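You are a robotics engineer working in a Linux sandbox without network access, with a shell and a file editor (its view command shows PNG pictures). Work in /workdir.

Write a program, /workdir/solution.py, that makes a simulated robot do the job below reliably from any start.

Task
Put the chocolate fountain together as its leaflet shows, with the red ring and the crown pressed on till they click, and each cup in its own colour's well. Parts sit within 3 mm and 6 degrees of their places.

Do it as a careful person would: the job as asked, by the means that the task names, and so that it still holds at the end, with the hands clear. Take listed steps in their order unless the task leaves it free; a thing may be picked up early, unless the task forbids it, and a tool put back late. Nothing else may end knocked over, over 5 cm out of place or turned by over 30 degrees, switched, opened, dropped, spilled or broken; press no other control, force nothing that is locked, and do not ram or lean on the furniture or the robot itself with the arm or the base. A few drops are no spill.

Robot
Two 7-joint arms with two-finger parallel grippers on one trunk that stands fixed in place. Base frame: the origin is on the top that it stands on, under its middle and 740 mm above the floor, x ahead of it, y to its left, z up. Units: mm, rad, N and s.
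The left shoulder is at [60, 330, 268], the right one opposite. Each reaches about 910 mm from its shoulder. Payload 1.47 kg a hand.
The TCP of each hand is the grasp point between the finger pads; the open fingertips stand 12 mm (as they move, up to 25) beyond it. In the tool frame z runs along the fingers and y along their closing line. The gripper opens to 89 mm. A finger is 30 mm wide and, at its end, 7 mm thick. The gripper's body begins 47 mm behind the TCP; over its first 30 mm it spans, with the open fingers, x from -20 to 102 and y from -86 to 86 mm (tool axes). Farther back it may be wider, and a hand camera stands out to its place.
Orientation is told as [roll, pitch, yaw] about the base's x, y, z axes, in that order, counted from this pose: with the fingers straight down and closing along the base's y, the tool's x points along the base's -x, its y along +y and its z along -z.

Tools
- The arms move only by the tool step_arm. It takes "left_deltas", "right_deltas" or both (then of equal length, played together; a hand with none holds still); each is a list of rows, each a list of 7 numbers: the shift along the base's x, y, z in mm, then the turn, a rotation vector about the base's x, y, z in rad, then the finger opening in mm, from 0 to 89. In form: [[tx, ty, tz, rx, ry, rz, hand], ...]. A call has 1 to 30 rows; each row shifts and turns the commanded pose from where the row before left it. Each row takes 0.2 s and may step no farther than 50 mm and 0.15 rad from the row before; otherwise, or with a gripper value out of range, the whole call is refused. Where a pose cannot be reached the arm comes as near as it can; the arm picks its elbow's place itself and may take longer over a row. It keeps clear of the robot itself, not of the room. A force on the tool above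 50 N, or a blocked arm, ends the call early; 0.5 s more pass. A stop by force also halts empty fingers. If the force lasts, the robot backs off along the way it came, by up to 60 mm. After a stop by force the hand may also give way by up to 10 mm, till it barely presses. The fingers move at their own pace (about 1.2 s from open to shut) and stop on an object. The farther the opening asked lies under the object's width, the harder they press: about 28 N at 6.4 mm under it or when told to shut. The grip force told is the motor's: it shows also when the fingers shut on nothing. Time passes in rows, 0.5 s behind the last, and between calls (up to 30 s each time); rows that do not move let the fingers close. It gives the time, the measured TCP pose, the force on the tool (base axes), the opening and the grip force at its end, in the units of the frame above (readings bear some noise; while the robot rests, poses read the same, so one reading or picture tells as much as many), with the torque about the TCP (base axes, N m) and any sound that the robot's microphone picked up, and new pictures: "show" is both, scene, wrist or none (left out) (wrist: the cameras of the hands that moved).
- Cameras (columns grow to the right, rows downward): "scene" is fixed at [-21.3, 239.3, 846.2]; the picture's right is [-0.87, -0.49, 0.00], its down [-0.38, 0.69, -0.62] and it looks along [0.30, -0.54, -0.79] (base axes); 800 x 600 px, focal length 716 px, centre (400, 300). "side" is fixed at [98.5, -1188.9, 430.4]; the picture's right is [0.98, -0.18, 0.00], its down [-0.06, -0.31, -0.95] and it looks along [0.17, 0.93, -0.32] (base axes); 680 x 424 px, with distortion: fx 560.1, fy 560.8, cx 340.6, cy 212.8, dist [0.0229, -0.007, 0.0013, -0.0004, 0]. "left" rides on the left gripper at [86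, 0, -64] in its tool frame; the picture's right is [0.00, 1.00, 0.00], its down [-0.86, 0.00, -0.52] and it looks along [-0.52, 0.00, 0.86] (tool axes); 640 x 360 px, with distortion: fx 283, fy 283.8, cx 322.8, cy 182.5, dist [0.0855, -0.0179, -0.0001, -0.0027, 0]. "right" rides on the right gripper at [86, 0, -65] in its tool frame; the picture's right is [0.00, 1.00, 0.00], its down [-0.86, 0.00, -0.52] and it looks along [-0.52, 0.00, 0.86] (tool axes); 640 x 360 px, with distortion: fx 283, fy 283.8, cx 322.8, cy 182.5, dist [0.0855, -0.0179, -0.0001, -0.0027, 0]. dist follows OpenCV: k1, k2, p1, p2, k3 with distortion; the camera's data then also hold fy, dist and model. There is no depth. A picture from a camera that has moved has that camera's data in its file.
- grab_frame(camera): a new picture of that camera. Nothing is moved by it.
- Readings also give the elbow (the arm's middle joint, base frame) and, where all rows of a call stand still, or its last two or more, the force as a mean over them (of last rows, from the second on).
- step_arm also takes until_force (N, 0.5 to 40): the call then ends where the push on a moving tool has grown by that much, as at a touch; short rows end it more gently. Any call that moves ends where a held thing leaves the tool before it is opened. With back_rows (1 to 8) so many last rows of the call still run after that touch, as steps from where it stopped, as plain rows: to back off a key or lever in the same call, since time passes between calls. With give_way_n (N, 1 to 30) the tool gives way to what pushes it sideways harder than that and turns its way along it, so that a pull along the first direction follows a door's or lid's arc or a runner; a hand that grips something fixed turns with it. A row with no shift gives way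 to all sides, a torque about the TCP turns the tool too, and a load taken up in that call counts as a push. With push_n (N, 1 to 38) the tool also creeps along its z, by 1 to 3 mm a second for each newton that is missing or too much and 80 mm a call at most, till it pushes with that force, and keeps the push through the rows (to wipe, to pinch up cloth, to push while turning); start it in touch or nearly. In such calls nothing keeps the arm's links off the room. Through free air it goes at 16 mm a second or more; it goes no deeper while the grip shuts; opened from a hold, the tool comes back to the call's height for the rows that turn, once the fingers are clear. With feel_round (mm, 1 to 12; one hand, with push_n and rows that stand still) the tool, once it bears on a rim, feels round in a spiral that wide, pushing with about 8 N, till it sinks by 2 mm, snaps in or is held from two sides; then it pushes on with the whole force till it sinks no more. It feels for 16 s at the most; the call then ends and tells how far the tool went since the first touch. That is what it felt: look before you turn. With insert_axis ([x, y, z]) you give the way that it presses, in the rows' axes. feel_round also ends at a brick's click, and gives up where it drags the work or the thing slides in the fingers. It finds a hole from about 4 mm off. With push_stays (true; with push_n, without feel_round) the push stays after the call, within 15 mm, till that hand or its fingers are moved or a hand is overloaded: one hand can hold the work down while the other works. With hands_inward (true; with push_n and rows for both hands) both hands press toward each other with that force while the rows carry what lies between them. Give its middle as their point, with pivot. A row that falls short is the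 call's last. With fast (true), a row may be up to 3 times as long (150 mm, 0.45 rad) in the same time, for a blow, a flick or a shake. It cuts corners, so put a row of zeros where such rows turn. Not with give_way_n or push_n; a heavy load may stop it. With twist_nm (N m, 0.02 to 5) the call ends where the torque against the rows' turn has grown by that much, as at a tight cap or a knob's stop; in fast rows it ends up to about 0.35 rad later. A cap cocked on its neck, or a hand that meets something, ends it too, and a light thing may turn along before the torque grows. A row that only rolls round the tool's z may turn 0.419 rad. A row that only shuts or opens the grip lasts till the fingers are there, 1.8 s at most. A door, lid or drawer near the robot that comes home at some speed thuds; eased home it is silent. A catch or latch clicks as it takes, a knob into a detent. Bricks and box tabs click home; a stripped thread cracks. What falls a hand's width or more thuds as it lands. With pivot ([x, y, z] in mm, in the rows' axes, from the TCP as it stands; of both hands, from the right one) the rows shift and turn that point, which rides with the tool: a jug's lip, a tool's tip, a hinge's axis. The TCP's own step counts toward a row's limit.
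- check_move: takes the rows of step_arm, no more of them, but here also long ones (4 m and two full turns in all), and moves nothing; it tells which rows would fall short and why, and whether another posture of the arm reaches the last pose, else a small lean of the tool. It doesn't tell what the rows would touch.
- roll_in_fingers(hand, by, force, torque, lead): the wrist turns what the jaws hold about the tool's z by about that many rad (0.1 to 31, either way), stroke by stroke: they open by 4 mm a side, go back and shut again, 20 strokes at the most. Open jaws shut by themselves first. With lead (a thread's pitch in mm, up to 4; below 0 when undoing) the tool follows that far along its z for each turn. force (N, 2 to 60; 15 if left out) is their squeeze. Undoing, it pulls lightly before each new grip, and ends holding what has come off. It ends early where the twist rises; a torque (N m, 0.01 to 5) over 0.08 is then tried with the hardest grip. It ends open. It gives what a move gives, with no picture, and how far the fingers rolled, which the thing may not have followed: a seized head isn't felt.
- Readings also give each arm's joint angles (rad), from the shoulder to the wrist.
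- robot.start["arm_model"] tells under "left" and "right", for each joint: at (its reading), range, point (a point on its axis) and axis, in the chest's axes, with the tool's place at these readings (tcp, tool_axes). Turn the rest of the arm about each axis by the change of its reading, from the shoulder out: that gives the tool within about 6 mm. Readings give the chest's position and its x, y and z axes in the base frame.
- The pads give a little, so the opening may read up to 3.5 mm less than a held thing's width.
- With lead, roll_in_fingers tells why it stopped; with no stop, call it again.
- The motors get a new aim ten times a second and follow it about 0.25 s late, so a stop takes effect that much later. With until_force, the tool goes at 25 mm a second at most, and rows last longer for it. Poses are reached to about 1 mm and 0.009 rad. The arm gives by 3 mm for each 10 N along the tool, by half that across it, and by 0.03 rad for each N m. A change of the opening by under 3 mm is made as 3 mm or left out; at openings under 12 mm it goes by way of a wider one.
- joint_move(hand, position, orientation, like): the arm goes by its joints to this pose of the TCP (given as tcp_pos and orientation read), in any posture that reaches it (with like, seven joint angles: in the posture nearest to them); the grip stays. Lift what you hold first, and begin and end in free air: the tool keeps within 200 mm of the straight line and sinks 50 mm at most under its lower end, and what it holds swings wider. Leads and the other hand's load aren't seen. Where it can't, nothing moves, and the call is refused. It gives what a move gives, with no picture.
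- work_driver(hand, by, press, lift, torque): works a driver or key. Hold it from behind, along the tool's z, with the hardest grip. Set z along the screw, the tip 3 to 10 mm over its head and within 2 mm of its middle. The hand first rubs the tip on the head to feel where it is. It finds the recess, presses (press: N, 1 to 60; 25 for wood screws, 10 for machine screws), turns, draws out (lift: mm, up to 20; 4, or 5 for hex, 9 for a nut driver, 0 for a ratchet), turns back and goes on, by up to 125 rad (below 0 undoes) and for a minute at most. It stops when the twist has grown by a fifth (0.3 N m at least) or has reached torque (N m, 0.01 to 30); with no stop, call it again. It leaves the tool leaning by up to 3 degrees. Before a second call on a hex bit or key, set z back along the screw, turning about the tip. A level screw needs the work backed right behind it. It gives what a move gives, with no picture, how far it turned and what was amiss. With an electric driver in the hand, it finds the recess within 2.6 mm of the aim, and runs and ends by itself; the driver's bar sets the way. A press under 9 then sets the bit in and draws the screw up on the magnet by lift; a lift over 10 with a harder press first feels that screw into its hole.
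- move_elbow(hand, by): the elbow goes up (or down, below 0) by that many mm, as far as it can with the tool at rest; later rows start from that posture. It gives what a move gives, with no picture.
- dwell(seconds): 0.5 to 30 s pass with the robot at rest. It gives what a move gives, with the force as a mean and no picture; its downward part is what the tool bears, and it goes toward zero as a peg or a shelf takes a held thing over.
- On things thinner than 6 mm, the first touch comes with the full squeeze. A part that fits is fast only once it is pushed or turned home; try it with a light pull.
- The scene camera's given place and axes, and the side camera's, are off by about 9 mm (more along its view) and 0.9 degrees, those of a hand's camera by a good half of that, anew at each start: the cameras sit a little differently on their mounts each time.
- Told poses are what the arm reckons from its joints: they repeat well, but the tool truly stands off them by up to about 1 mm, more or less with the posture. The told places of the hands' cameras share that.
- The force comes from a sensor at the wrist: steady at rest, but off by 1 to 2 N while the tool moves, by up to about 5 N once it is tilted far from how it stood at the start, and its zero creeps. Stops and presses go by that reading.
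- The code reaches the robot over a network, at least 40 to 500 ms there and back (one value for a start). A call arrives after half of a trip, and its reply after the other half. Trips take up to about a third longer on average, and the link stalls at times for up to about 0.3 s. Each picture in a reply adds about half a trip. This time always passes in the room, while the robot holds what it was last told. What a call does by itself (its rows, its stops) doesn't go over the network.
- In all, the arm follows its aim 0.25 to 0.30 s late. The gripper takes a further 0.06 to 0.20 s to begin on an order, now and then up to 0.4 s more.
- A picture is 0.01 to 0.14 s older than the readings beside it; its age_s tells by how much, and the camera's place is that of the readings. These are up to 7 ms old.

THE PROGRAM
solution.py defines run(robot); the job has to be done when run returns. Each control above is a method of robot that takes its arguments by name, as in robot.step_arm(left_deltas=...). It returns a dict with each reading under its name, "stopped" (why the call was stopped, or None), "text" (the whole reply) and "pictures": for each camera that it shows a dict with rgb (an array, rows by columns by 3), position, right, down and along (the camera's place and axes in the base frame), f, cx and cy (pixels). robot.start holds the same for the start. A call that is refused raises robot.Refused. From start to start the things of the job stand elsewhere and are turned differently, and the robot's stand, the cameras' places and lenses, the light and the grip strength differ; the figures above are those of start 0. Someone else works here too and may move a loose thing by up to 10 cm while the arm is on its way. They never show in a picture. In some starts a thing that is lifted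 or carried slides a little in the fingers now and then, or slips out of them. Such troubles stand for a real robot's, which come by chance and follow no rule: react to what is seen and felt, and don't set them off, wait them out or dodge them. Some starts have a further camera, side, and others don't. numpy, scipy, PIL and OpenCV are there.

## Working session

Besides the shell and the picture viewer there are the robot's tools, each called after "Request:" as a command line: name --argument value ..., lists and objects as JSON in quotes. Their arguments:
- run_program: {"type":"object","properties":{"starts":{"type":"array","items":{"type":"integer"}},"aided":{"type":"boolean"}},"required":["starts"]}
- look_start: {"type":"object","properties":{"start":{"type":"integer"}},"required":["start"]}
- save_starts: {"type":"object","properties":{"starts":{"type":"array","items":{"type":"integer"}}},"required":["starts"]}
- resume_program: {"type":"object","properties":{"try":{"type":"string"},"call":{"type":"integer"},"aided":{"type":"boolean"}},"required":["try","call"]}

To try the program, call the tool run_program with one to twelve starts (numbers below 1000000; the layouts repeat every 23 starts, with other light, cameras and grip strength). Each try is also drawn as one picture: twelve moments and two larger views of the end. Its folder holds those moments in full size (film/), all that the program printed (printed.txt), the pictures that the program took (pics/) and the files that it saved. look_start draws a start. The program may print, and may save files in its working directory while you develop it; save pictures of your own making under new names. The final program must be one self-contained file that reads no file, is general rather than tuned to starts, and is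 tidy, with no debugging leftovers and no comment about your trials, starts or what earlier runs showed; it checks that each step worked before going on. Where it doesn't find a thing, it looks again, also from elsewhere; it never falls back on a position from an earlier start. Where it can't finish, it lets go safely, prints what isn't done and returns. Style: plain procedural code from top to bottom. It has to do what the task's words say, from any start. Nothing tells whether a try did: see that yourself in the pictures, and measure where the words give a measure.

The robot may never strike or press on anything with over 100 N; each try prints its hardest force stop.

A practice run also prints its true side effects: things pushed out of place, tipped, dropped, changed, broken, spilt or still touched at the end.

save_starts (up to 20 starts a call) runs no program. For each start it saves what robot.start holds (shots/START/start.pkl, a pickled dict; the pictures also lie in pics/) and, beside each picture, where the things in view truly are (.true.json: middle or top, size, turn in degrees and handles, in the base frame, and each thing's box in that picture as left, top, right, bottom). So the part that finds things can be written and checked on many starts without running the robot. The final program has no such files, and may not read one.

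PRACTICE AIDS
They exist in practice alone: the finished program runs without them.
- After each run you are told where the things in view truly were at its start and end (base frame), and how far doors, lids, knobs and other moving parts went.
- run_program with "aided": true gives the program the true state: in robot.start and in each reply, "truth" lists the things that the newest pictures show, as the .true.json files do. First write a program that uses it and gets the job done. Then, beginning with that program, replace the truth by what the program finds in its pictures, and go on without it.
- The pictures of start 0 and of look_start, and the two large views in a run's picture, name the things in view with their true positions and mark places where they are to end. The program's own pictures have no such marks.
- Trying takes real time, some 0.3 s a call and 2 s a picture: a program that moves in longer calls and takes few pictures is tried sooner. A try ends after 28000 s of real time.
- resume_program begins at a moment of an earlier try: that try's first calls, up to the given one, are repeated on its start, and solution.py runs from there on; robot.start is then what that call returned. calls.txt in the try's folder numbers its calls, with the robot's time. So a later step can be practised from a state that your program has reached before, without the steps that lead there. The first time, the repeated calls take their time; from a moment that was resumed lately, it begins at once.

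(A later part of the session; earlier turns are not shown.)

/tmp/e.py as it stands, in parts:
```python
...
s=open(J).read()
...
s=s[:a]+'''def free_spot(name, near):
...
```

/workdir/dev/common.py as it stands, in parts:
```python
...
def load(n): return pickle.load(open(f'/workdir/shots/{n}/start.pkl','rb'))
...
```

View /workdir/runs/036_start180/film.png

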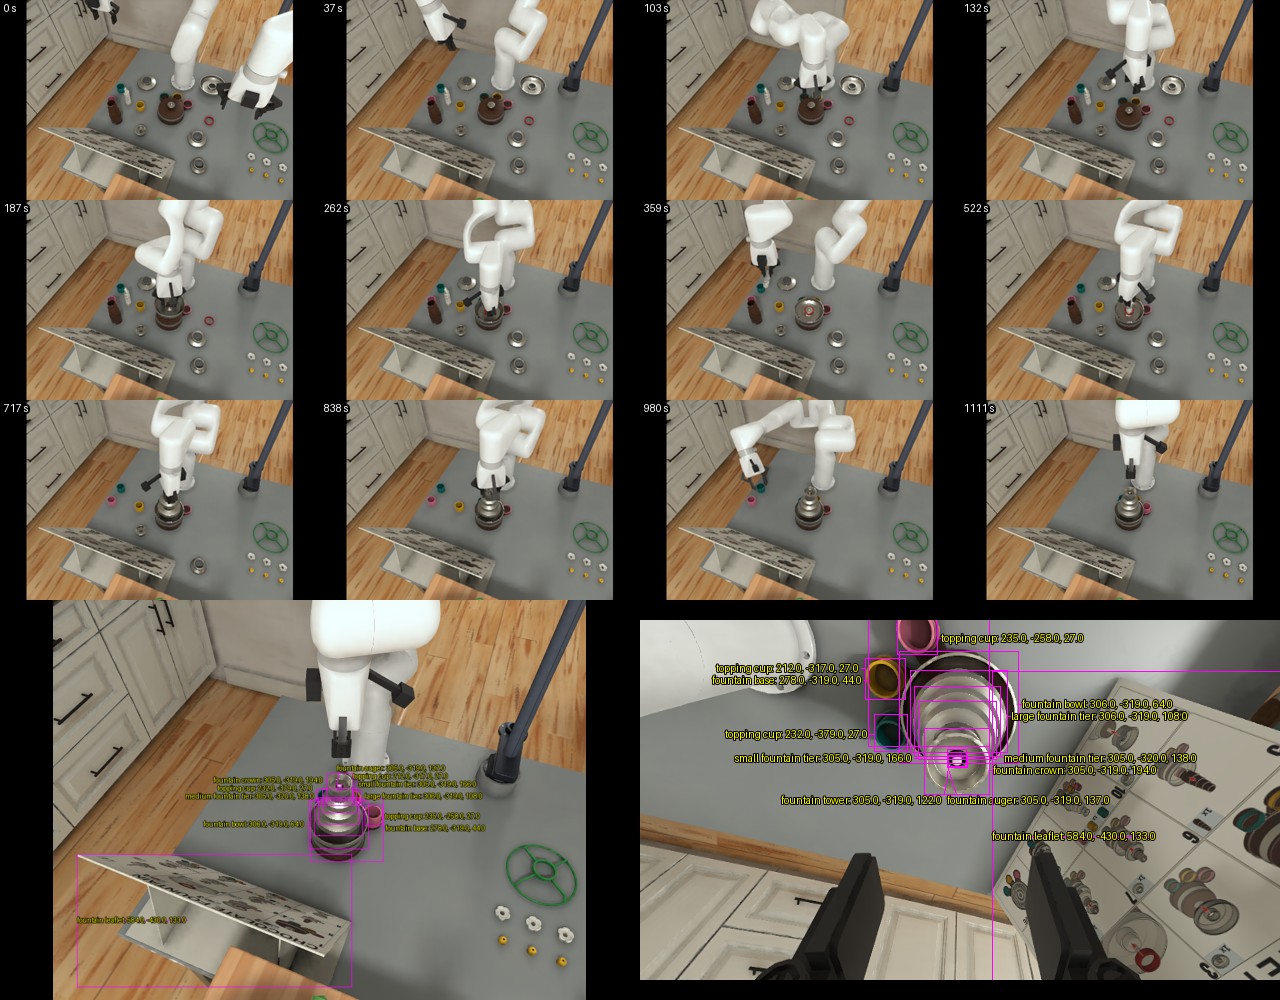

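```bash
cd /workdir && sed -n 1,420p solution.py
```

```text
"""Assemble the chocolate fountain with the right arm and its hand camera. Units: mm, rad, N."""
import cv2
import numpy as np
from scipy.ndimage import gaussian_filter1d
from scipy.optimize import least_squares, linear_sum_assignment
from scipy.spatial.transform import Rotation

UP = np.array([0.0, 0.0, 1.0])
FINGERS_DOWN = np.diag([-1.0, 1.0, -1.0])

# ---------------------------------------------------------------- the arm

SHOULDER = {"left": np.array([60.0, 330, 268]), "right": np.array([60.0, -330, 268])}
MIRROR = {"left": np.array([-1, 1, -1, 1, -1, 1, -1]), "right": np.ones(7)}
UPPER_ARM = np.array([52.5, 0, 293])
FOREARM = np.array([-77.5, 0, 342.5])
WRIST_TO_TCP = np.array([-76, 0, 246.8])
JOINT_LOW = np.array([-2.95, -1.75, -2.95, 0.3, -2.95, -1.55, -2.92])
JOINT_HIGH = np.array([2.95, 1.75, 2.95, 3.0, 2.95, 2.9, 2.92])
# Capsules round the links: link, one end, other end, radius.
CAPSULES = [
    (0, (0, 0, -260), (0, 0, -190), 70), (0, (0, 0, -160), (0, 0, -130), 58),
    (1, (0, 5, -108), (0, -8, 0), 56), (1, (0, 0, -40), (0, 31, 0), 52),
    (2, (0, 76, 0), (0, 74, 100), 52), (2, (0, 60, 105), (0, 0, 110), 48), (2, (0, 0, 40), (0, 0, 170), 44),
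    (3, (0, 0, 170), (52, 5, 293), 46),
    (4, (0, 5, 0), (0, -70, 0), 43), (4, (0, -65, 0), (-70, -50, 70), 36), (4, (-77, 0, 90), (-77, 0, 170), 42),
    (5, (0, 0, -170), (0, -55, -70), 38), (5, (0, -55, -70), (0, -55, 0), 32),
    (6, (0, -40, 0), (5, 7, 0), 42), (6, (0, 0, 0), (-76, 0, 0), 38), (6, (-76, 0, -10), (-76, 0, 80), 39),
]
ARM_BALLS = np.array([(link, *point, radius) for link, a, b, radius in CAPSULES
                      for point in np.linspace(a, b, int(np.linalg.norm(np.subtract(a, b)) / 32) + 2)])
ARM_LINK = ARM_BALLS[:, 0].astype(int)
SELF_MARGIN, ENOUGH_ROOM = 15, 15

state = {"random": np.random.default_rng(0)}


def first(items):
    return items[0]


def turn(axis, angle):
    """Rotation matrices about the x (0), y (1) or z (2) axis."""
    angle = np.asarray(angle, float)
    i, j = (axis + 1) % 3, (axis + 2) % 3
    out = np.zeros(angle.shape + (3, 3))
    out[..., axis, axis] = 1
    out[..., i, i] = out[..., j, j] = np.cos(angle)
    out[..., j, i] = np.sin(angle)
    out[..., i, j] = -np.sin(angle)
    return out


def link_frames(q, hand="right"):
    """Origins and axes of the foot, the six links and the tool."""
    q = np.asarray(q, float) * MIRROR[hand] + [0, 0, 0, 0, 0, 0, np.pi]
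    axes = [turn(2, 0 * q[..., 0])]
    for j in range(7):
        axes.append(axes[-1] @ turn(1 if j % 2 else 2, q[..., j]))
    shoulder = SHOULDER[hand] + 0 * q[..., :3]
    elbow = shoulder + axes[3] @ UPPER_ARM
    wrist = elbow + axes[4] @ FOREARM
    tcp = wrist + axes[6] @ WRIST_TO_TCP
    return np.stack([shoulder] * 4 + [elbow, wrist, wrist, tcp], -2), np.stack(axes, -3)


def postures(tcp, axes):
    """Postures of the right arm for each of these tool poses, with the index of the pose that each reaches."""
    q7 = np.linspace(-2.85, 2.85, 58)
    link6 = axes[:, None] @ turn(2, -q7 - np.pi)
    d = np.einsum("nkji,nj->nki", link6, SHOULDER["right"] - tcp) + WRIST_TO_TCP
    a, b = np.linalg.norm(UPPER_ARM), np.linalg.norm(FOREARM)
    bend = np.arccos(UPPER_ARM[2] / a) + np.arccos(FOREARM[2] / b)
    found = []
    with np.errstate(invalid="ignore"):
        q4 = np.arccos(((d * d).sum(-1) - a * a - b * b) / (2 * a * b)) + bend
        u = -FOREARM - turn(1, -q4) @ UPPER_ARM
        roll = np.arcsin(-d[..., 1] / u[..., 0])
        for q5 in (roll, np.pi - roll):
            q6 = np.arctan2(u[..., 0] * np.cos(q5), u[..., 2]) - np.arctan2(d[..., 0], d[..., 2])
            m = link6 @ turn(1, -q6) @ turn(2, -q5) @ turn(1, -q4)
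            for s in (1, -1):
                found.append(np.stack([np.arctan2(s * m[..., 1, 2], s * m[..., 0, 2]), s * np.arccos(m[..., 2, 2]),
                                       np.arctan2(s * m[..., 2, 1], -s * m[..., 2, 0]), q4, q5, q6, q7 + 0 * q4], -1))
        q = (np.concatenate(found, 1) + np.pi) % (2 * np.pi) - np.pi
    allowed = ((q > JOINT_LOW) & (q < JOINT_HIGH)).all(-1)
    return q[allowed], np.nonzero(allowed)[0]


def follow(q, tcp, axes):
    """The postures once the tool has gone on to these poses with least motion of the joints, and which got there."""
    for _ in range(30):
        origins, frames = link_frames(q)
        error = np.hstack([tcp - origins[:, 7], 150 * np.cross(frames[:, 7], axes, axis=-2).sum(-1)])
        size = np.linalg.norm(error, axis=1) + 1e-9
        if size.max() < 1:
            break
        spin = np.stack([frames[:, j + 1, :, 1 if j % 2 else 2] for j in range(7)], 1)
        jacobian = np.concatenate([np.cross(spin, origins[:, 7:] - origins[:, 1:]), 300 * spin], -1)
        wanted = (error * np.minimum(20 / size, 1)[:, None])[..., None]
        q = q + (jacobian @ np.linalg.solve(jacobian.swapaxes(1, 2) @ jacobian + 10 * np.eye(6), wanted))[..., 0]
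    return q, size < 3


def tip_reach(opening):
    """How far the fingertips stand beyond the TCP."""
    return np.sqrt(55 ** 2 - (opening / 2 - 9) ** 2) - 30


def finger_balls(opening):
    tip, y = tip_reach(opening), opening / 2
    one = [(x, y + 3.5, tip - z, 3.5) for x in (-12, 0, 12) for z in (3, 13, 24, 36)]
    one += [(0, y + 5.5, tip - z, 7) for z in (17, 29, 41)] + [(x, y + 3, tip - 52, 7) for x in (-8, 8)]
    return np.vstack([one, np.array(one) * [1, -1, 1, 1]])


def palm_balls(opening):
    tip, y = tip_reach(opening), opening / 2
    side = [(0, y + 17, tip - 55, 9), (0, y + 31, tip - 72, 13), (0, y + 18, tip - 83, 10), (-9, 39, -58, 10),
            (9, 39, -58, 10), (0, 28, -69, 22), (0, 22, -95, 28), (0, 13, -125, 33)]
    middle = [(0, 0, -69, 22), (-37, 0, -88, 20), (-37, 0, -103, 20), (89, 0, -73, 17), (70, 0, -97, 10),
              (52, 0, -108, 10), (0, 0, -160, 39)]
    return np.vstack([side, np.array(side) * [1, -1, 1, 1], middle])


def carried(balls, origin, axes):
    """Balls given in a moving frame, in the base frame."""
    centres = origin[..., None, :] + balls[:, :3] @ axes.swapaxes(-1, -2)
    return np.concatenate([centres, balls[:, 3:] + 0 * centres[..., :1]], -1)


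def arm_balls(q, hand="right"):
    origins, axes = link_frames(q, hand)
    local = ARM_BALLS[:, 1:] * [1, -1 if hand == "left" else 1, 1, 1]
    return np.concatenate([carried(local[ARM_LINK == k], origins[..., k, :], axes[..., k, :, :]) for k in range(7)], -2)


def gap_between(a, b):
    """Least gap between two sets of balls."""
    a, b = a.astype(np.float32), b.astype(np.float32)
    p, q = a[..., :3], b[..., :3]
    square = (p * p).sum(-1)[..., None] + (q * q).sum(-1)[..., None, :] - 2 * p @ q.swapaxes(-1, -2)
    return (np.sqrt(np.abs(square)) - a[..., 3:] - b[..., None, :, 3]).min((-1, -2))


def gap_to_room(balls, cylinders):
    """Least gap from balls to upright cylinders (x, y, radius, top) and to the leaflets."""
    x, y, z, radius = np.moveaxis(balls.astype(np.float32), -1, 0)
    gap = np.full(x.shape, 999, np.float32)
    for cx, cy, r, top in np.array(cylinders, np.float32).reshape(-1, 4):
        side, over = np.hypot(x - cx, y - cy) - r, z - top
        gap = np.minimum(gap, np.where((side > 0) & (over > 0), np.hypot(side, over), np.maximum(side, over)))
    for foot_x, foot_y, half_width in state["leaflets"]:
        face = (foot_x - x) * 0.85 + z * 0.53
        gap = np.minimum(gap, np.maximum(np.maximum(face, z - 270), np.abs(y - foot_y) - half_width))
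        gap = np.minimum(gap, np.maximum(foot_x + 160 - x, z - 380))
    return (gap - radius).min(-1)


def hand_clearance(tcp, axes, opening, cylinders, load=None):
    """Clearance of the hand and what it holds; the palm has to stay well above the table as well."""
    palm, fingers = carried(palm_balls(opening), tcp, axes), carried(finger_balls(opening), tcp, axes)
    gap = np.minimum(gap_to_room(palm, cylinders), gap_to_room(fingers, cylinders) + 6)
    if load is not None:
        gap = np.minimum(gap, gap_to_room(carried(load, tcp, axes), cylinders))
    return np.minimum(gap, (palm[..., 2] - palm[..., 3]).min(-1) - 8)


def arm_clearance(q, opening, cylinders, load=None):
    """Clearance of the right arm from the room, from itself and from the left arm."""
    origins, axes = link_frames(q)
    arm = arm_balls(q)
    hand = np.vstack([palm_balls(opening), finger_balls(opening)[::3]] + ([] if load is None else [load]))
    hand = carried(hand, origins[:, 7], axes[:, 7])
    moving = arm[:, ARM_LINK >= 2]
    wrist = np.concatenate([arm[:, ARM_LINK == 6], hand], 1)
    own = np.min([gap_between(arm[:, ARM_LINK <= 3], wrist), gap_between(arm[:, ARM_LINK <= 2], arm[:, ARM_LINK == 5]),
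                  gap_between(arm[:, ARM_LINK <= 1], arm[:, ARM_LINK == 4])], 0)
    other = gap_between(np.concatenate([moving[:, ::2], hand[:, :23]], 1), state["left arm"])
    limits = np.minimum(q - JOINT_LOW, JOINT_HIGH - q).min(-1)
    return np.min([gap_to_room(moving, cylinders) - 12, (moving[..., 2] - moving[..., 3]).min(-1) - 35,
                   own - SELF_MARGIN, other - 35, 8 + 200 * limits], 0)


def free_postures(axes, lines, opening, cylinders, penalty):
    """Ways for the arm to follow one of several lines of points, each line with its own tool orientation.

    Returns the postures at the end of the line and, for each, its line's index, its clearance and a cost."""
    room = hand_clearance(lines, axes[:, None], opening, cylinders).min(1)
    roomy = np.nonzero(room > 0)[0]
    q, index = postures(lines[roomy, 0], axes[roomy])
    index = roomy[index]
    gap, awkward = room[index], 0.5 * np.abs(q[:, [2, 4]]).sum(1) + 4 * (np.abs(q[:, 6]) > 2.4)
    for k in range(lines.shape[1]):
        if len(q):
            q, reached = follow(q, lines[index, k], axes[index])
            gap = np.minimum(gap, arm_clearance(q, opening, cylinders)) - 999 * ~reached
            merit = np.minimum(gap, ENOUGH_ROOM) - penalty[index]
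            kept = np.nonzero((gap > 0) & (merit > merit.max() - 10))[0]
            kept = kept[np.argsort(gap[kept])[::-1][::len(kept) // 400 + 1]]
            q, index, gap, awkward = q[kept], index[kept], gap[kept], awkward[kept]
    return q, index, gap, awkward + penalty[index] - np.minimum(gap, ENOUGH_ROOM)


def joint_distance(a, b):
    return np.abs(a - b) @ [1, 1, 2, 1, 2, 1, 0.7]


def links_apart(a, b):
    """How far the elbow, the wrist or the tool stand apart in two postures."""
    return np.linalg.norm(link_frames(a)[0] - link_frames(b)[0], axis=-1).max()


# ---------------------------------------------------------------- moving

def joints():
    return np.array(state["reading"]["right_joint angles"], float)


def tool_pose(hand="right"):
    reading = state["reading"]
    return (np.array(reading[hand + "_tcp_pos"], float),
            Rotation.from_euler("xyz", reading[hand + "_orientation"]).as_matrix() @ FINGERS_DOWN)


def rows_for(shift, spin, opening, step):
    count = int(max(np.linalg.norm(shift) / step, np.linalg.norm(spin) / 0.1)) + 1
    return [[*(np.r_[shift, spin] / count).tolist(), float(opening)]] * count


def report_stop():
    """Tells of a move that met something; whether a part is still held is checked by the steps that carry it."""
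    reason = state["reading"]["stopped"].split(";")[0]
    if "held thing" not in reason:
        print(f"A move ended early at {tool_pose()[0].round()}: {reason}")


def play(robot, rows, hand="right", **options):
    """Plays rows; tells whether they ran to their end."""
    for k in range(0, len(rows), 30):
        state["reading"] = robot.step_arm(**{hand + "_deltas": rows[k:k + 30]}, **options)
        state["heard"] += str(state["reading"].get("heard", ""))
        if state["reading"]["stopped"]:
            if not options:
                report_stop()
            return False
    return True


def move_to(robot, tcp, axes=None, step=25, **options):
    """Moves the right tool in a straight line; tells whether nothing stopped it."""
    here, here_axes = tool_pose()
    spin = np.zeros(3) if axes is None else Rotation.from_matrix(axes @ here_axes.T).as_rotvec()
    return play(robot, rows_for(tcp - here, spin, state["opening"], step), **options)


def settle_at(robot, tcp, axes):
    """Corrects the tool's pose till the readings agree with it."""
    for _ in range(3):
        here, here_axes = tool_pose()
        if np.linalg.norm(here - tcp) < 0.5 and np.abs(here_axes - axes).max() < 0.005:
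            break
        move_to(robot, tcp, axes, step=10)
    return np.linalg.norm(tool_pose()[0] - tcp) < 2


def set_opening(robot, opening):
    state["opening"] = opening
    play(robot, [[0, 0, 0, 0, 0, 0, float(opening)]])


def park_left_arm(robot):
    here = tool_pose("left")[0]
    lift = np.array([0, 0, max(380 - here[2], 0)])
    away = np.array([300, 430, 380]) - here - lift
    play(robot, rows_for(lift, np.zeros(3), 89, 40) + rows_for(away, np.zeros(3), 89, 40), "left")
    q = state["reading"]["left_joint angles"]
    state["left arm"] = np.vstack([arm_balls(q, "left"), carried(palm_balls(89), *tool_pose("left"))])[::2]


def route_clearance(route, cylinders, load):
    """Clearance along a route through joint space; more is asked of its middle than of its ends."""
    q = np.vstack([np.linspace(a, b, int(np.abs(b - a).max() / 0.07) + 2) for a, b in zip(route, route[1:])])
    origins, axes = link_frames(q)
    tcp, opening = origins[:, 7], state["reading"]["right_gripper_width"]
    from_ends = np.minimum(*(np.linalg.norm(origins[:, 4:] - origins[k, 4:], axis=-1).max(1) for k in (0, -1)))
    hand = hand_clearance(tcp, axes[:, 7], opening, cylinders, load)
    arm = arm_clearance(q, opening, cylinders, load)
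    low = carried(finger_balls(opening) if load is None else load, tcp, axes[:, 7])
    height = (low[..., 2] - low[..., 3]).min(1)
    slack = np.inf
    for gap, wanted in ((hand, 35), (arm, 10), (height, 150)):
        floor = min(gap[0], gap[-1], wanted) - 3
        slack = min(slack, (gap - np.minimum(floor + 0.15 * np.maximum(from_ends - 40, 0), wanted - 3)).min())
    return slack


def find_route(start, goal, cylinders, load):
    """A clear route through joint space, by way of one or two more postures if need be."""
    random = state["random"]
    route, slack = [start, goal], route_clearance([start, goal], cylinders, load)
    for k in range(1500):
        if slack >= 0:
            break
        if k % 2 and len(route) > 2:
            vias = [via + random.normal(0, 0.1, 7) for via in route[1:-1]]
        else:
            vias = [start + t * (goal - start) + random.normal(0, min(0.15 + k / 300, 0.9), 7)
                    for t in ([0.5] if k % 4 else [0.2, 0.8])]
        trial = [start, *np.clip(vias, JOINT_LOW, JOINT_HIGH), goal]
        trial_slack = route_clearance(trial, cylinders, load)
        if trial_slack > slack:
            route, slack = trial, trial_slack
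    return route if slack > -8 else None


def step_joints(robot, q):
    """One move by the joints towards a posture; tells whether the robot accepted it."""
    origins, axes = link_frames(q)
    orientation = Rotation.from_matrix(axes[7] @ FINGERS_DOWN).as_euler("xyz")
    try:
        state["reading"] = robot.joint_move(hand="right", position=origins[7].tolist(),
                                            orientation=orientation.tolist(), like=q.tolist())
    except robot.Refused:
        return False
    if state["reading"]["stopped"]:
        report_stop()
    return True


def travel(robot, goal, cylinders, load=None):
    """Goes to a posture in short moves by the joints; plans anew where the arm strays from the route."""
    route = None
    for _ in range(40):
        route = route or find_route(joints(), goal, cylinders, load)
        if route is None:
            return False
        here, target = route[:2]
        length = np.abs(target - here)[:6].max() + 1e-6
        for stride in (0.8, 0.4, 0.55, 0.25, 0.12):
            share = 1 / np.ceil(length / stride)
            route[0] = here + share * (target - here)
            if step_joints(robot, route[0]):
                break
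        else:
            return False
        if state["reading"]["stopped"]:
            return False
        if links_apart(joints(), route[0]) > 60:
            if share == 1 and len(route) == 2:
                return False
            route = None
        elif share == 1:
            route = route[1:]
            if len(route) == 1:
                return True
    return False


def go_to_any(robot, axes, points, opening, cylinders, penalty):
    """Takes the empty hand to the handiest of several poses; tells whether it got there."""
    q, _, _, cost = free_postures(axes, points[:, None], opening, cylinders, penalty)
    cost = cost + 0.25 * joint_distance(q, joints())
    for _ in range(2):
        if len(q) and travel(robot, q[np.argmin(cost)], cylinders):
            return True
        cost = cost + 20 * (joint_distance(q, q[np.argmin(cost)]) < 2) if len(q) else cost
    return False


# ---------------------------------------------------------------- the parts' shapes

# Sections (radius, height) of the turned parts; each begins with the inner and outer edge of its upper rim.
SECTION = {
    "base": [(17, 75), (17, 50), (58, 50), (62.5, 0), (0, 0), (0, 75)],
    "well": [(20.4, 19), (24.2, 19), (24, 0), (0, 0), (0, 11), (20.3, 11)],
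    "bowl": [(63, 28), (66, 28), (63.5, 11.5), (53, 0), (21, 0), (17.2, 4), (17.2, 16), (21, 16), (21, 4), (49, 4),
             (60.5, 14)],
    "ring": [(17.2, 9.5), (22, 9), (21.6, 0), (17.2, 1)],
    "auger": [(4, 122), (4, 102), (5.5, 102), (5.5, 14), (12.5, 14), (12.5, 0), (0, 0), (0, 122)],
    "tower": [(14.3, 136), (17.3, 135), (17.3, 111), (20.3, 110.5), (20.3, 83), (23.3, 82.5), (23.3, 53), (26.3, 52),
              (26.2, 0), (14.3, 0)],
    "large tier": [(23.9, 27), (27.3, 27), (27.3, 15.5), (48, 9.2), (51.8, 0), (23.9, 12.6)],
    "medium tier": [(20.9, 27), (24.3, 27), (24.3, 15.5), (39, 9.2), (42.8, 0), (20.9, 12.6)],
    "small tier": [(17.9, 27), (21.3, 27), (21.3, 15.5), (31, 9.2), (34.8, 0), (17.9, 12.6)],
    "crown": [(21.8, 24), (24.9, 24), (21, 12), (21, 0), (18, 0), (7.6, 12), (18, 12.5)],
    "cup": [(16.75, 34), (20.1, 34), (20, 0), (0, 0), (0, 6), (16.75, 6)],
}
BULK = {"base": [(62.5, 50), (17, 87)], "tower": [(26.3, 53), (23.3, 83), (20.3, 111), (17.3, 136)],
        "auger": [(13, 100), (5, 122)], "large tier": [(52, 14), (27.3, 27)], "medium tier": [(43, 14), (24.3, 27)],
        "small tier": [(35, 14), (21.3, 27)]}
SEAT = {"bowl": 50, "ring": 66, "auger": 76, "tower": 54, "large tier": 94, "medium tier": 124, "small tier": 152,
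        "crown": 182, "cup": 10.5}
LYING_RADIUS = {"auger": 13, "tower": 26, "cup": 20}
CUPS = ["pink cup", "yellow cup", "teal cup"]
LEAFLET = np.array([166, 210, 265])
WELL_RADIUS, WELL_ANGLES = 94, np.radians([-40, 0, 40])
FLIGHT_RADIUS, FLIGHT_PITCH, FLIGHT_THICKNESS, FLIGHT_ENDS = 13.1, 20, 2.2, (17, 98)


def heading(angle):
    return np.stack([np.cos(angle), np.sin(angle), 0 * np.asarray(angle)], -1)


def pieces_of(name, spin):
    """The turned pieces of a thing: their shapes and where they stand."""
    pieces = [(shape_of(name), np.zeros(3))]
    if name == "base":
        pieces += [("well", WELL_RADIUS * heading(spin + angle)) for angle in WELL_ANGLES]
        pieces += [(shape_of(part), seat_of(part, spin)) for part in state["fitted"]]
    return pieces


def seat_of(name, spin):
    """Where a part's foot belongs, from the middle of the base's foot."""
    aside = WELL_RADIUS * heading(spin + state["wells"][name]) if name in CUPS else 0
    return aside + SEAT[shape_of(name)] * UP


def shape_of(name):
```

```bash
cd /workdir && sed -n 225,380p runs/036_start180/calls.txt | awk '{printf "%s:%s:%s  ", $1,$2,substr($4,1,5)} END{print ""}'; cat dev/sheet.py; python3 - <<'E'
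import cv2,numpy as np,json
ids=[235,244,252,264,273,275,284,287,289,311,313,319,321,323,331,336]
T=[]
for i in ids:
    im=cv2.imread(f'runs/036_start180/pics/{i:03d}_right.png'); j=json.load(open(f'runs/036_start180/pics/{i:03d}_right.json'))
    im=cv2.resize(im,(480,270)); cv2.putText(im,f"{i} {np.round(j['position']).astype(int)}",(5,20),0,0.55,(0,255,255),2); T.append(im)
cv2.imwrite('/tmp/s.png',np.vstack([np.hstack(T[i:i+4]) for i in range(0,16,4)]))
E
```

```text
225:341.3:step_  226:342.3:joint  227:343.7:step_  228:344.5:step_  229:345.3:step_  230:346.2:step_  231:347.0:step_  232:347.9:step_  233:350.6:step_  234:352.8:step_  235:355.1:step_  236:357.3:step_  237:359.4:step_  238:360.2:step_  239:361.2:step_  240:363.5:step_  241:364.3:step_  242:365.7:step_  243:366.8:step_  244:367.9:step_  245:369.0:step_  246:370.4:step_  247:372.4:step_  248:374.1:step_  249:376.3:joint  250:377.1:step_  251:378.7:joint  252:379.5:step_  253:381.0:joint  254:381.9:step_  255:384.2:joint  256:385.0:step_  257:388.4:joint  258:389.2:step_  259:390.9:joint  260:392.6:joint  261:393.4:step_  262:395.5:joint  263:397.1:step_  264:398.3:joint  265:399.1:step_  266:400.8:joint  267:401.6:step_  268:403.1:joint  269:405.3:joint  270:406.9:step_  271:408.5:joint  272:410.0:joint  273:411.6:joint  274:413.1:joint  275:413.9:step_  276:415.5:joint  277:416.4:step_  278:442.5:step_  279:445.1:joint  280:447.7:joint  281:450.5:joint  282:451.3:step_  283:454.6:joint  284:455.4:step_  285:458.5:joint  286:459.3:step_  287:461.4:step_  288:462.8:joint  289:464.4:joint  290:465.2:step_  291:466.0:step_  292:466.8:step_  293:467.6:step_  294:468.6:step_  295:469.4:step_  296:470.3:step_  297:475.9:step_  298:476.7:step_  299:477.8:step_  300:478.6:step_  301:479.4:step_  302:481.0:step_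  303:481.8:step_  304:482.7:step_  305:483.5:step_  306:485.3:step_  307:486.1:step_  308:488.7:step_  309:490.1:step_  310:491.7:step_  311:493.1:step_  312:494.8:step_  313:495.6:step_  314:496.4:step_  315:497.2:step_  316:498.0:step_  317:499.6:step_  318:500.4:step_  319:501.2:step_  320:502.4:step_  321:503.2:step_  322:504.0:step_  323:507.4:step_  324:508.2:step_  325:509.0:step_  326:509.8:step_  327:510.6:step_  328:511.7:step_  329:512.5:step_  330:513.3:step_  331:516.8:step_  332:522.3:step_  333:523.3:step_  334:524.8:step_  335:526.8:step_  336:527.6:step_  337:529.2:step_  338:532.5:joint  339:533.3:step_  340:534.2:step_  341:535.0:step_  342:535.8:step_  343:536.8:step_  344:537.6:step_  345:542.5:step_  346:543.4:step_  347:544.4:step_  348:545.2:step_  349:546.0:step_  350:547.8:step_  351:548.6:step_  352:549.4:step_  353:550.3:step_  354:552.2:step_  355:553.1:step_  356:555.4:step_  357:557.5:step_  358:559.3:step_  359:560.9:step_  360:562.3:step_  361:563.1:step_  362:564.7:step_  363:565.5:step_  364:566.3:step_  365:567.1:step_  366:568.3:step_  367:569.1:step_  368:569.9:step_  369:573.3:step_  370:576.7:step_  371:580.0:step_  372:583.2:step_  373:586.6:step_  374:589.8:step_  375:590.6:step_  376:591.4:step_  377:592.2:step_  378:593.0:step_  379:594.0:step_  380:594.9:step_  
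import sys,glob,json,cv2,numpy as np
# run, first index, last index, [step], [cols]
d='/workdir/runs/'+sys.argv[1]
P=sorted(glob.glob(d+'/pics/*_right.png'),key=lambda p:int(p.split('/')[-1].split('_')[0]))
def num(p): return int(p.split('/')[-1].split('_')[0])
if len(sys.argv)==2:
    print(' '.join(f"{num(p)}:{','.join(str(int(v)) for v in json.load(open(p[:-4]+'.json'))['position'])}" for p in P)); sys.exit()
want=[int(x) for a in sys.argv[2:] for x in (range(int(a.split('-')[0]),int(a.split('-')[1])+1) if '-' in a else [a])]
T=[]
for p in P:
    if num(p) in want:
        t=cv2.resize(cv2.imread(p),(400,225),interpolation=cv2.INTER_AREA); t=np.uint8(255*(t/255)**0.75); cv2.putText(t,str(num(p)),(5,22),0,0.7,(255,255,255),2); T.append(t)
T+=[0*T[0]]*(-len(T)%4)
cv2.imwrite('/tmp/sheet.png',np.vstack([np.hstack(T[i:i+4]) for i in range(0,len(T),4)]))
```

View /tmp/s.png

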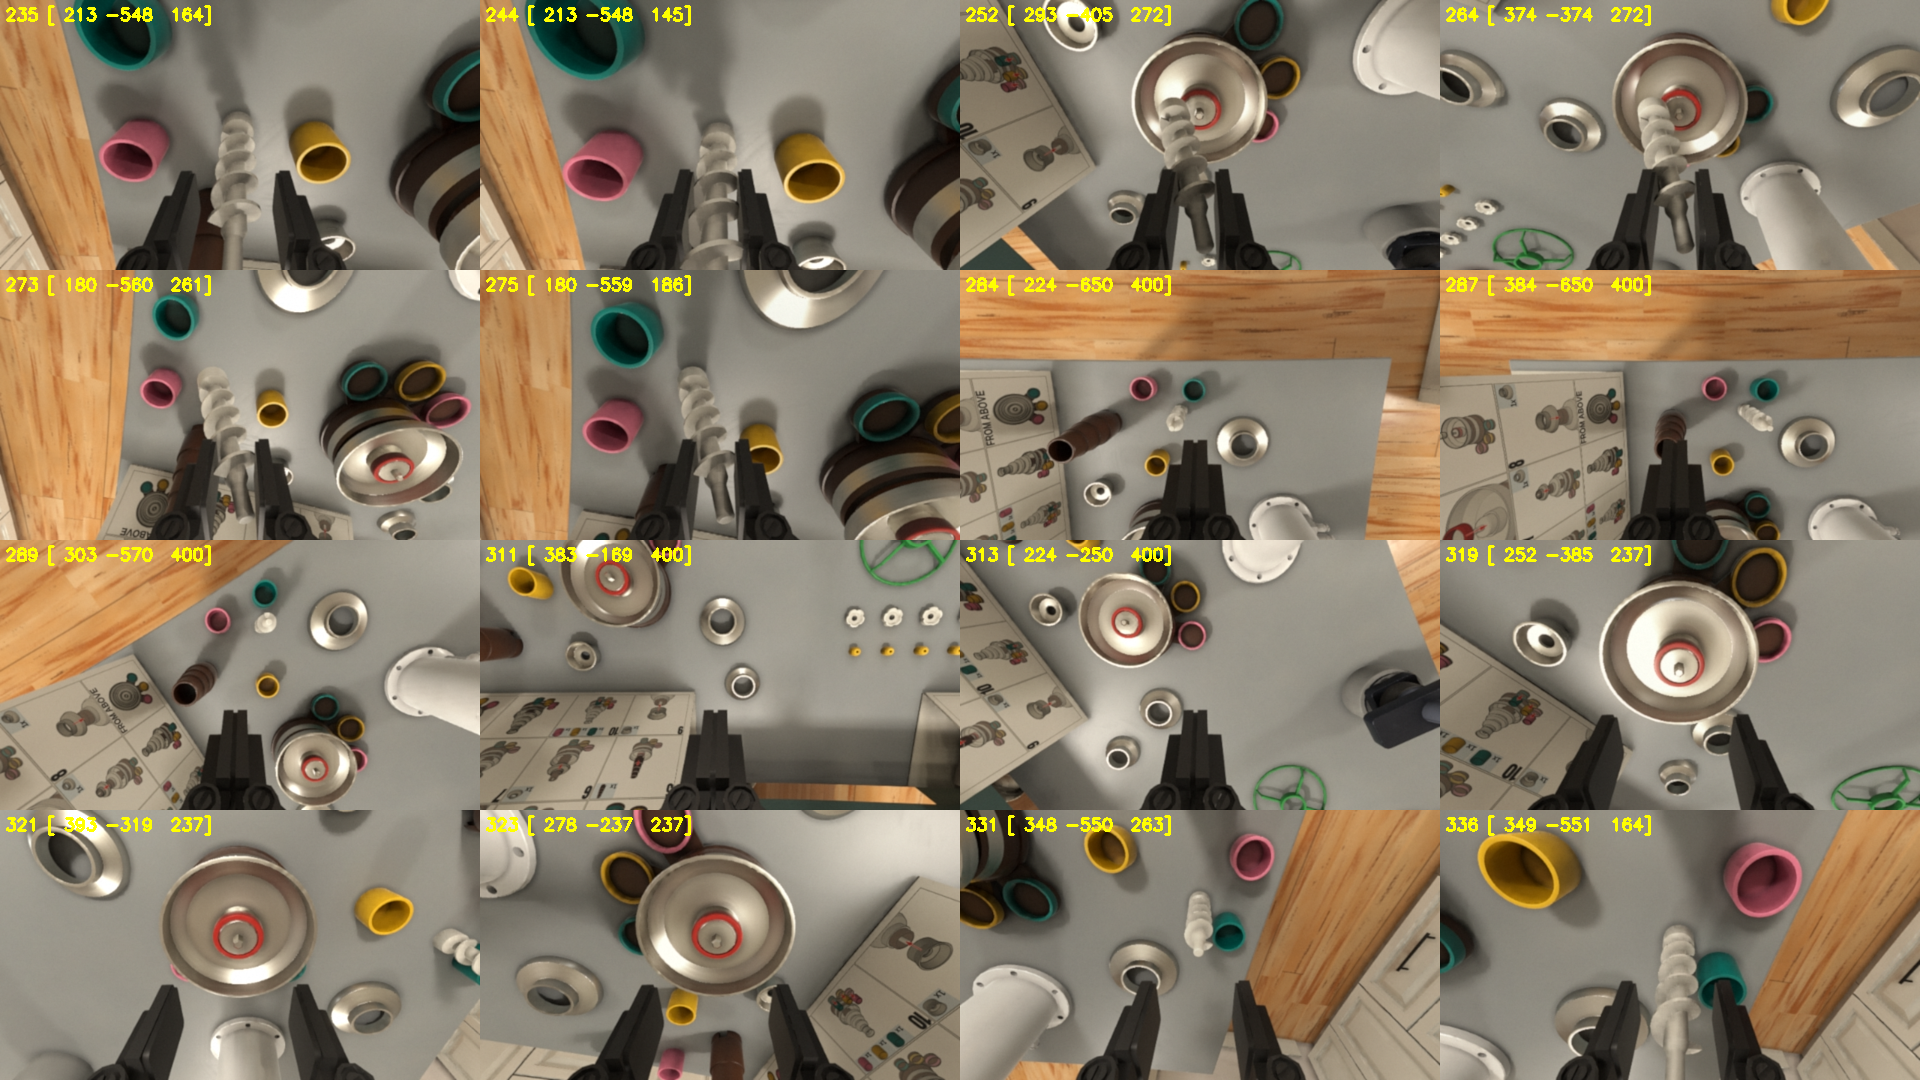

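```bash
cd /workdir && grep -n "^def \|^# ---" solution.py | sed -n 35,200p
```

```text
401:def heading(angle):
405:def pieces_of(name, spin):
414:def seat_of(name, spin):
420:def shape_of(name):
424:def height_of(name):
428:def inside(shape, points, spin):
438:def outline(name, spin, eye):
469:def leaflet_outline(spin):
475:# ---------------------------------------------------------------- pictures
477:def edge_field(colours):
484:def make_view(picture, tcp, axes, opening):
493:def camera_pose(view, mount=None):
499:def project(view, points, mount=None):
509:def sample(image, pixels):
514:def open_area(view):
530:def pivot_of(name):
534:def posed(name, place, change):
541:def expected_edges(view, name, place):
554:def edge_support(view, expected, changes):
561:def share_seen(view, expected, change):
567:def fit(views, name, place, span):
588:def fit_sparingly(view, name, place, spans):
598:# ---------------------------------------------------------------- finding things
607:def upright(point, spin=0.0):
611:def is_upright(place):
615:def is_lying(place):
619:def end_for_end(name, place):
625:def table_colour(views):
634:def likeness(colours, name):
644:def plan_pixels(view, height):
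651:def ring_kernel(radius, width=1.0):
659:def evidence(view, name):
686:def peaks(score, count, taken):
698:def standing_spots(views, name, slack, count, taken=()):
705:def lying_places(views, name, taken):
727:def span_for(name, place, shift):
735:def hue_share(view, name, place):
747:def quality_of(views, name, place, shares):
753:def rate(views, name, place, shift):
759:def least_quality(name, place):
766:def shows_top(view, name, place):
772:def note_sightings(views, name, place, shift):
783:def calibrate():
803:def find_base(views):
815:def match_wells(views, base):
824:def find_leaflet(views):
830:def cylinders_of(name, place):
846:def find_lying(views, name, taken):
855:def pointed_rightly(views, name, place):
870:def best_readings(rated, only_clear):
881:def find_parts(views, names, taken):
893:# ---------------------------------------------------------------- looking
904:def look(robot):
910:def obstacles(*leave_out):
916:def fountain_top():
920:def not_fitted():
924:def withdraw_to(robot, goal, step=15):
929:def rise(robot, height):
933:def rise_clear(robot, level=200):
939:def views_of_table(robot):
952:def views_of_fountain(robot):
963:def survey(robot):
992:def study_base(robot):
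1001:def see_fountain(view):
1011:def is_seated(views, name):
1022:# ---------------------------------------------------------------- holding and carrying
1033:def width_of(name):
1037:def opening_to_let_go(name):
1042:def hold_for(name, lean):
1049:def tool_for(point, yaw):
1055:def held_place():
1060:def gripping():
1066:def holding(name):
1070:def see_held(view, name, spans):
1080:def behind_load(view, name):
1087:def load_balls(name):
1094:def table_station(name, point):
1100:def free_spot(name, near, failed):
1112:def seat_station(name):
1123:def resting_yaws():
1129:def resting_station(name, near, failed=()):
1135:def plan_station(point, low, high, opening, cylinders, yaws=None):
1144:def shun(yaw):
1149:def carry_path(name, start, end):
1181:def plan_carry(name, starts, costs, station):
1198:def plan_grasp(name, point):
1224:def plan_turning_grasp(name, place):
1244:def follow_path(robot, path, tcp, axes):
1261:def carry(robot, name, station):
1278:def go_down_to(robot, name, place, yaw):
1301:def grasp(robot, name, place):
1327:# ---------------------------------------------------------------- fitting a part
1333:def force():
1337:def note_free_force():
1341:def clicked():
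1345:def lower(robot, point, yaw):
1354:def press(robot, limit, depth, keep_place=0.0):
1369:def feel_for_hole(robot):
1374:def work_home(robot, name, seat, low, yaw):
1402:def centre_on_pin(robot):
1413:def press_till_click(robot, name):
1441:def insert(robot, name):
1463:def let_go(robot, name):
1469:def leave_well(robot, name):
1482:def set_down_here(robot):
1490:def put_down(robot, name):
1508:def fit_part(robot, name):
1533:# ---------------------------------------------------------------- the job
1538:def distances_from_column(origin, spin):
1543:def roomier_stand():
1561:def make_room(robot):
1586:def cups_in_turn():
1592:def do_step(robot, name):
1617:def assemble(robot):
1635:def run(robot):
```

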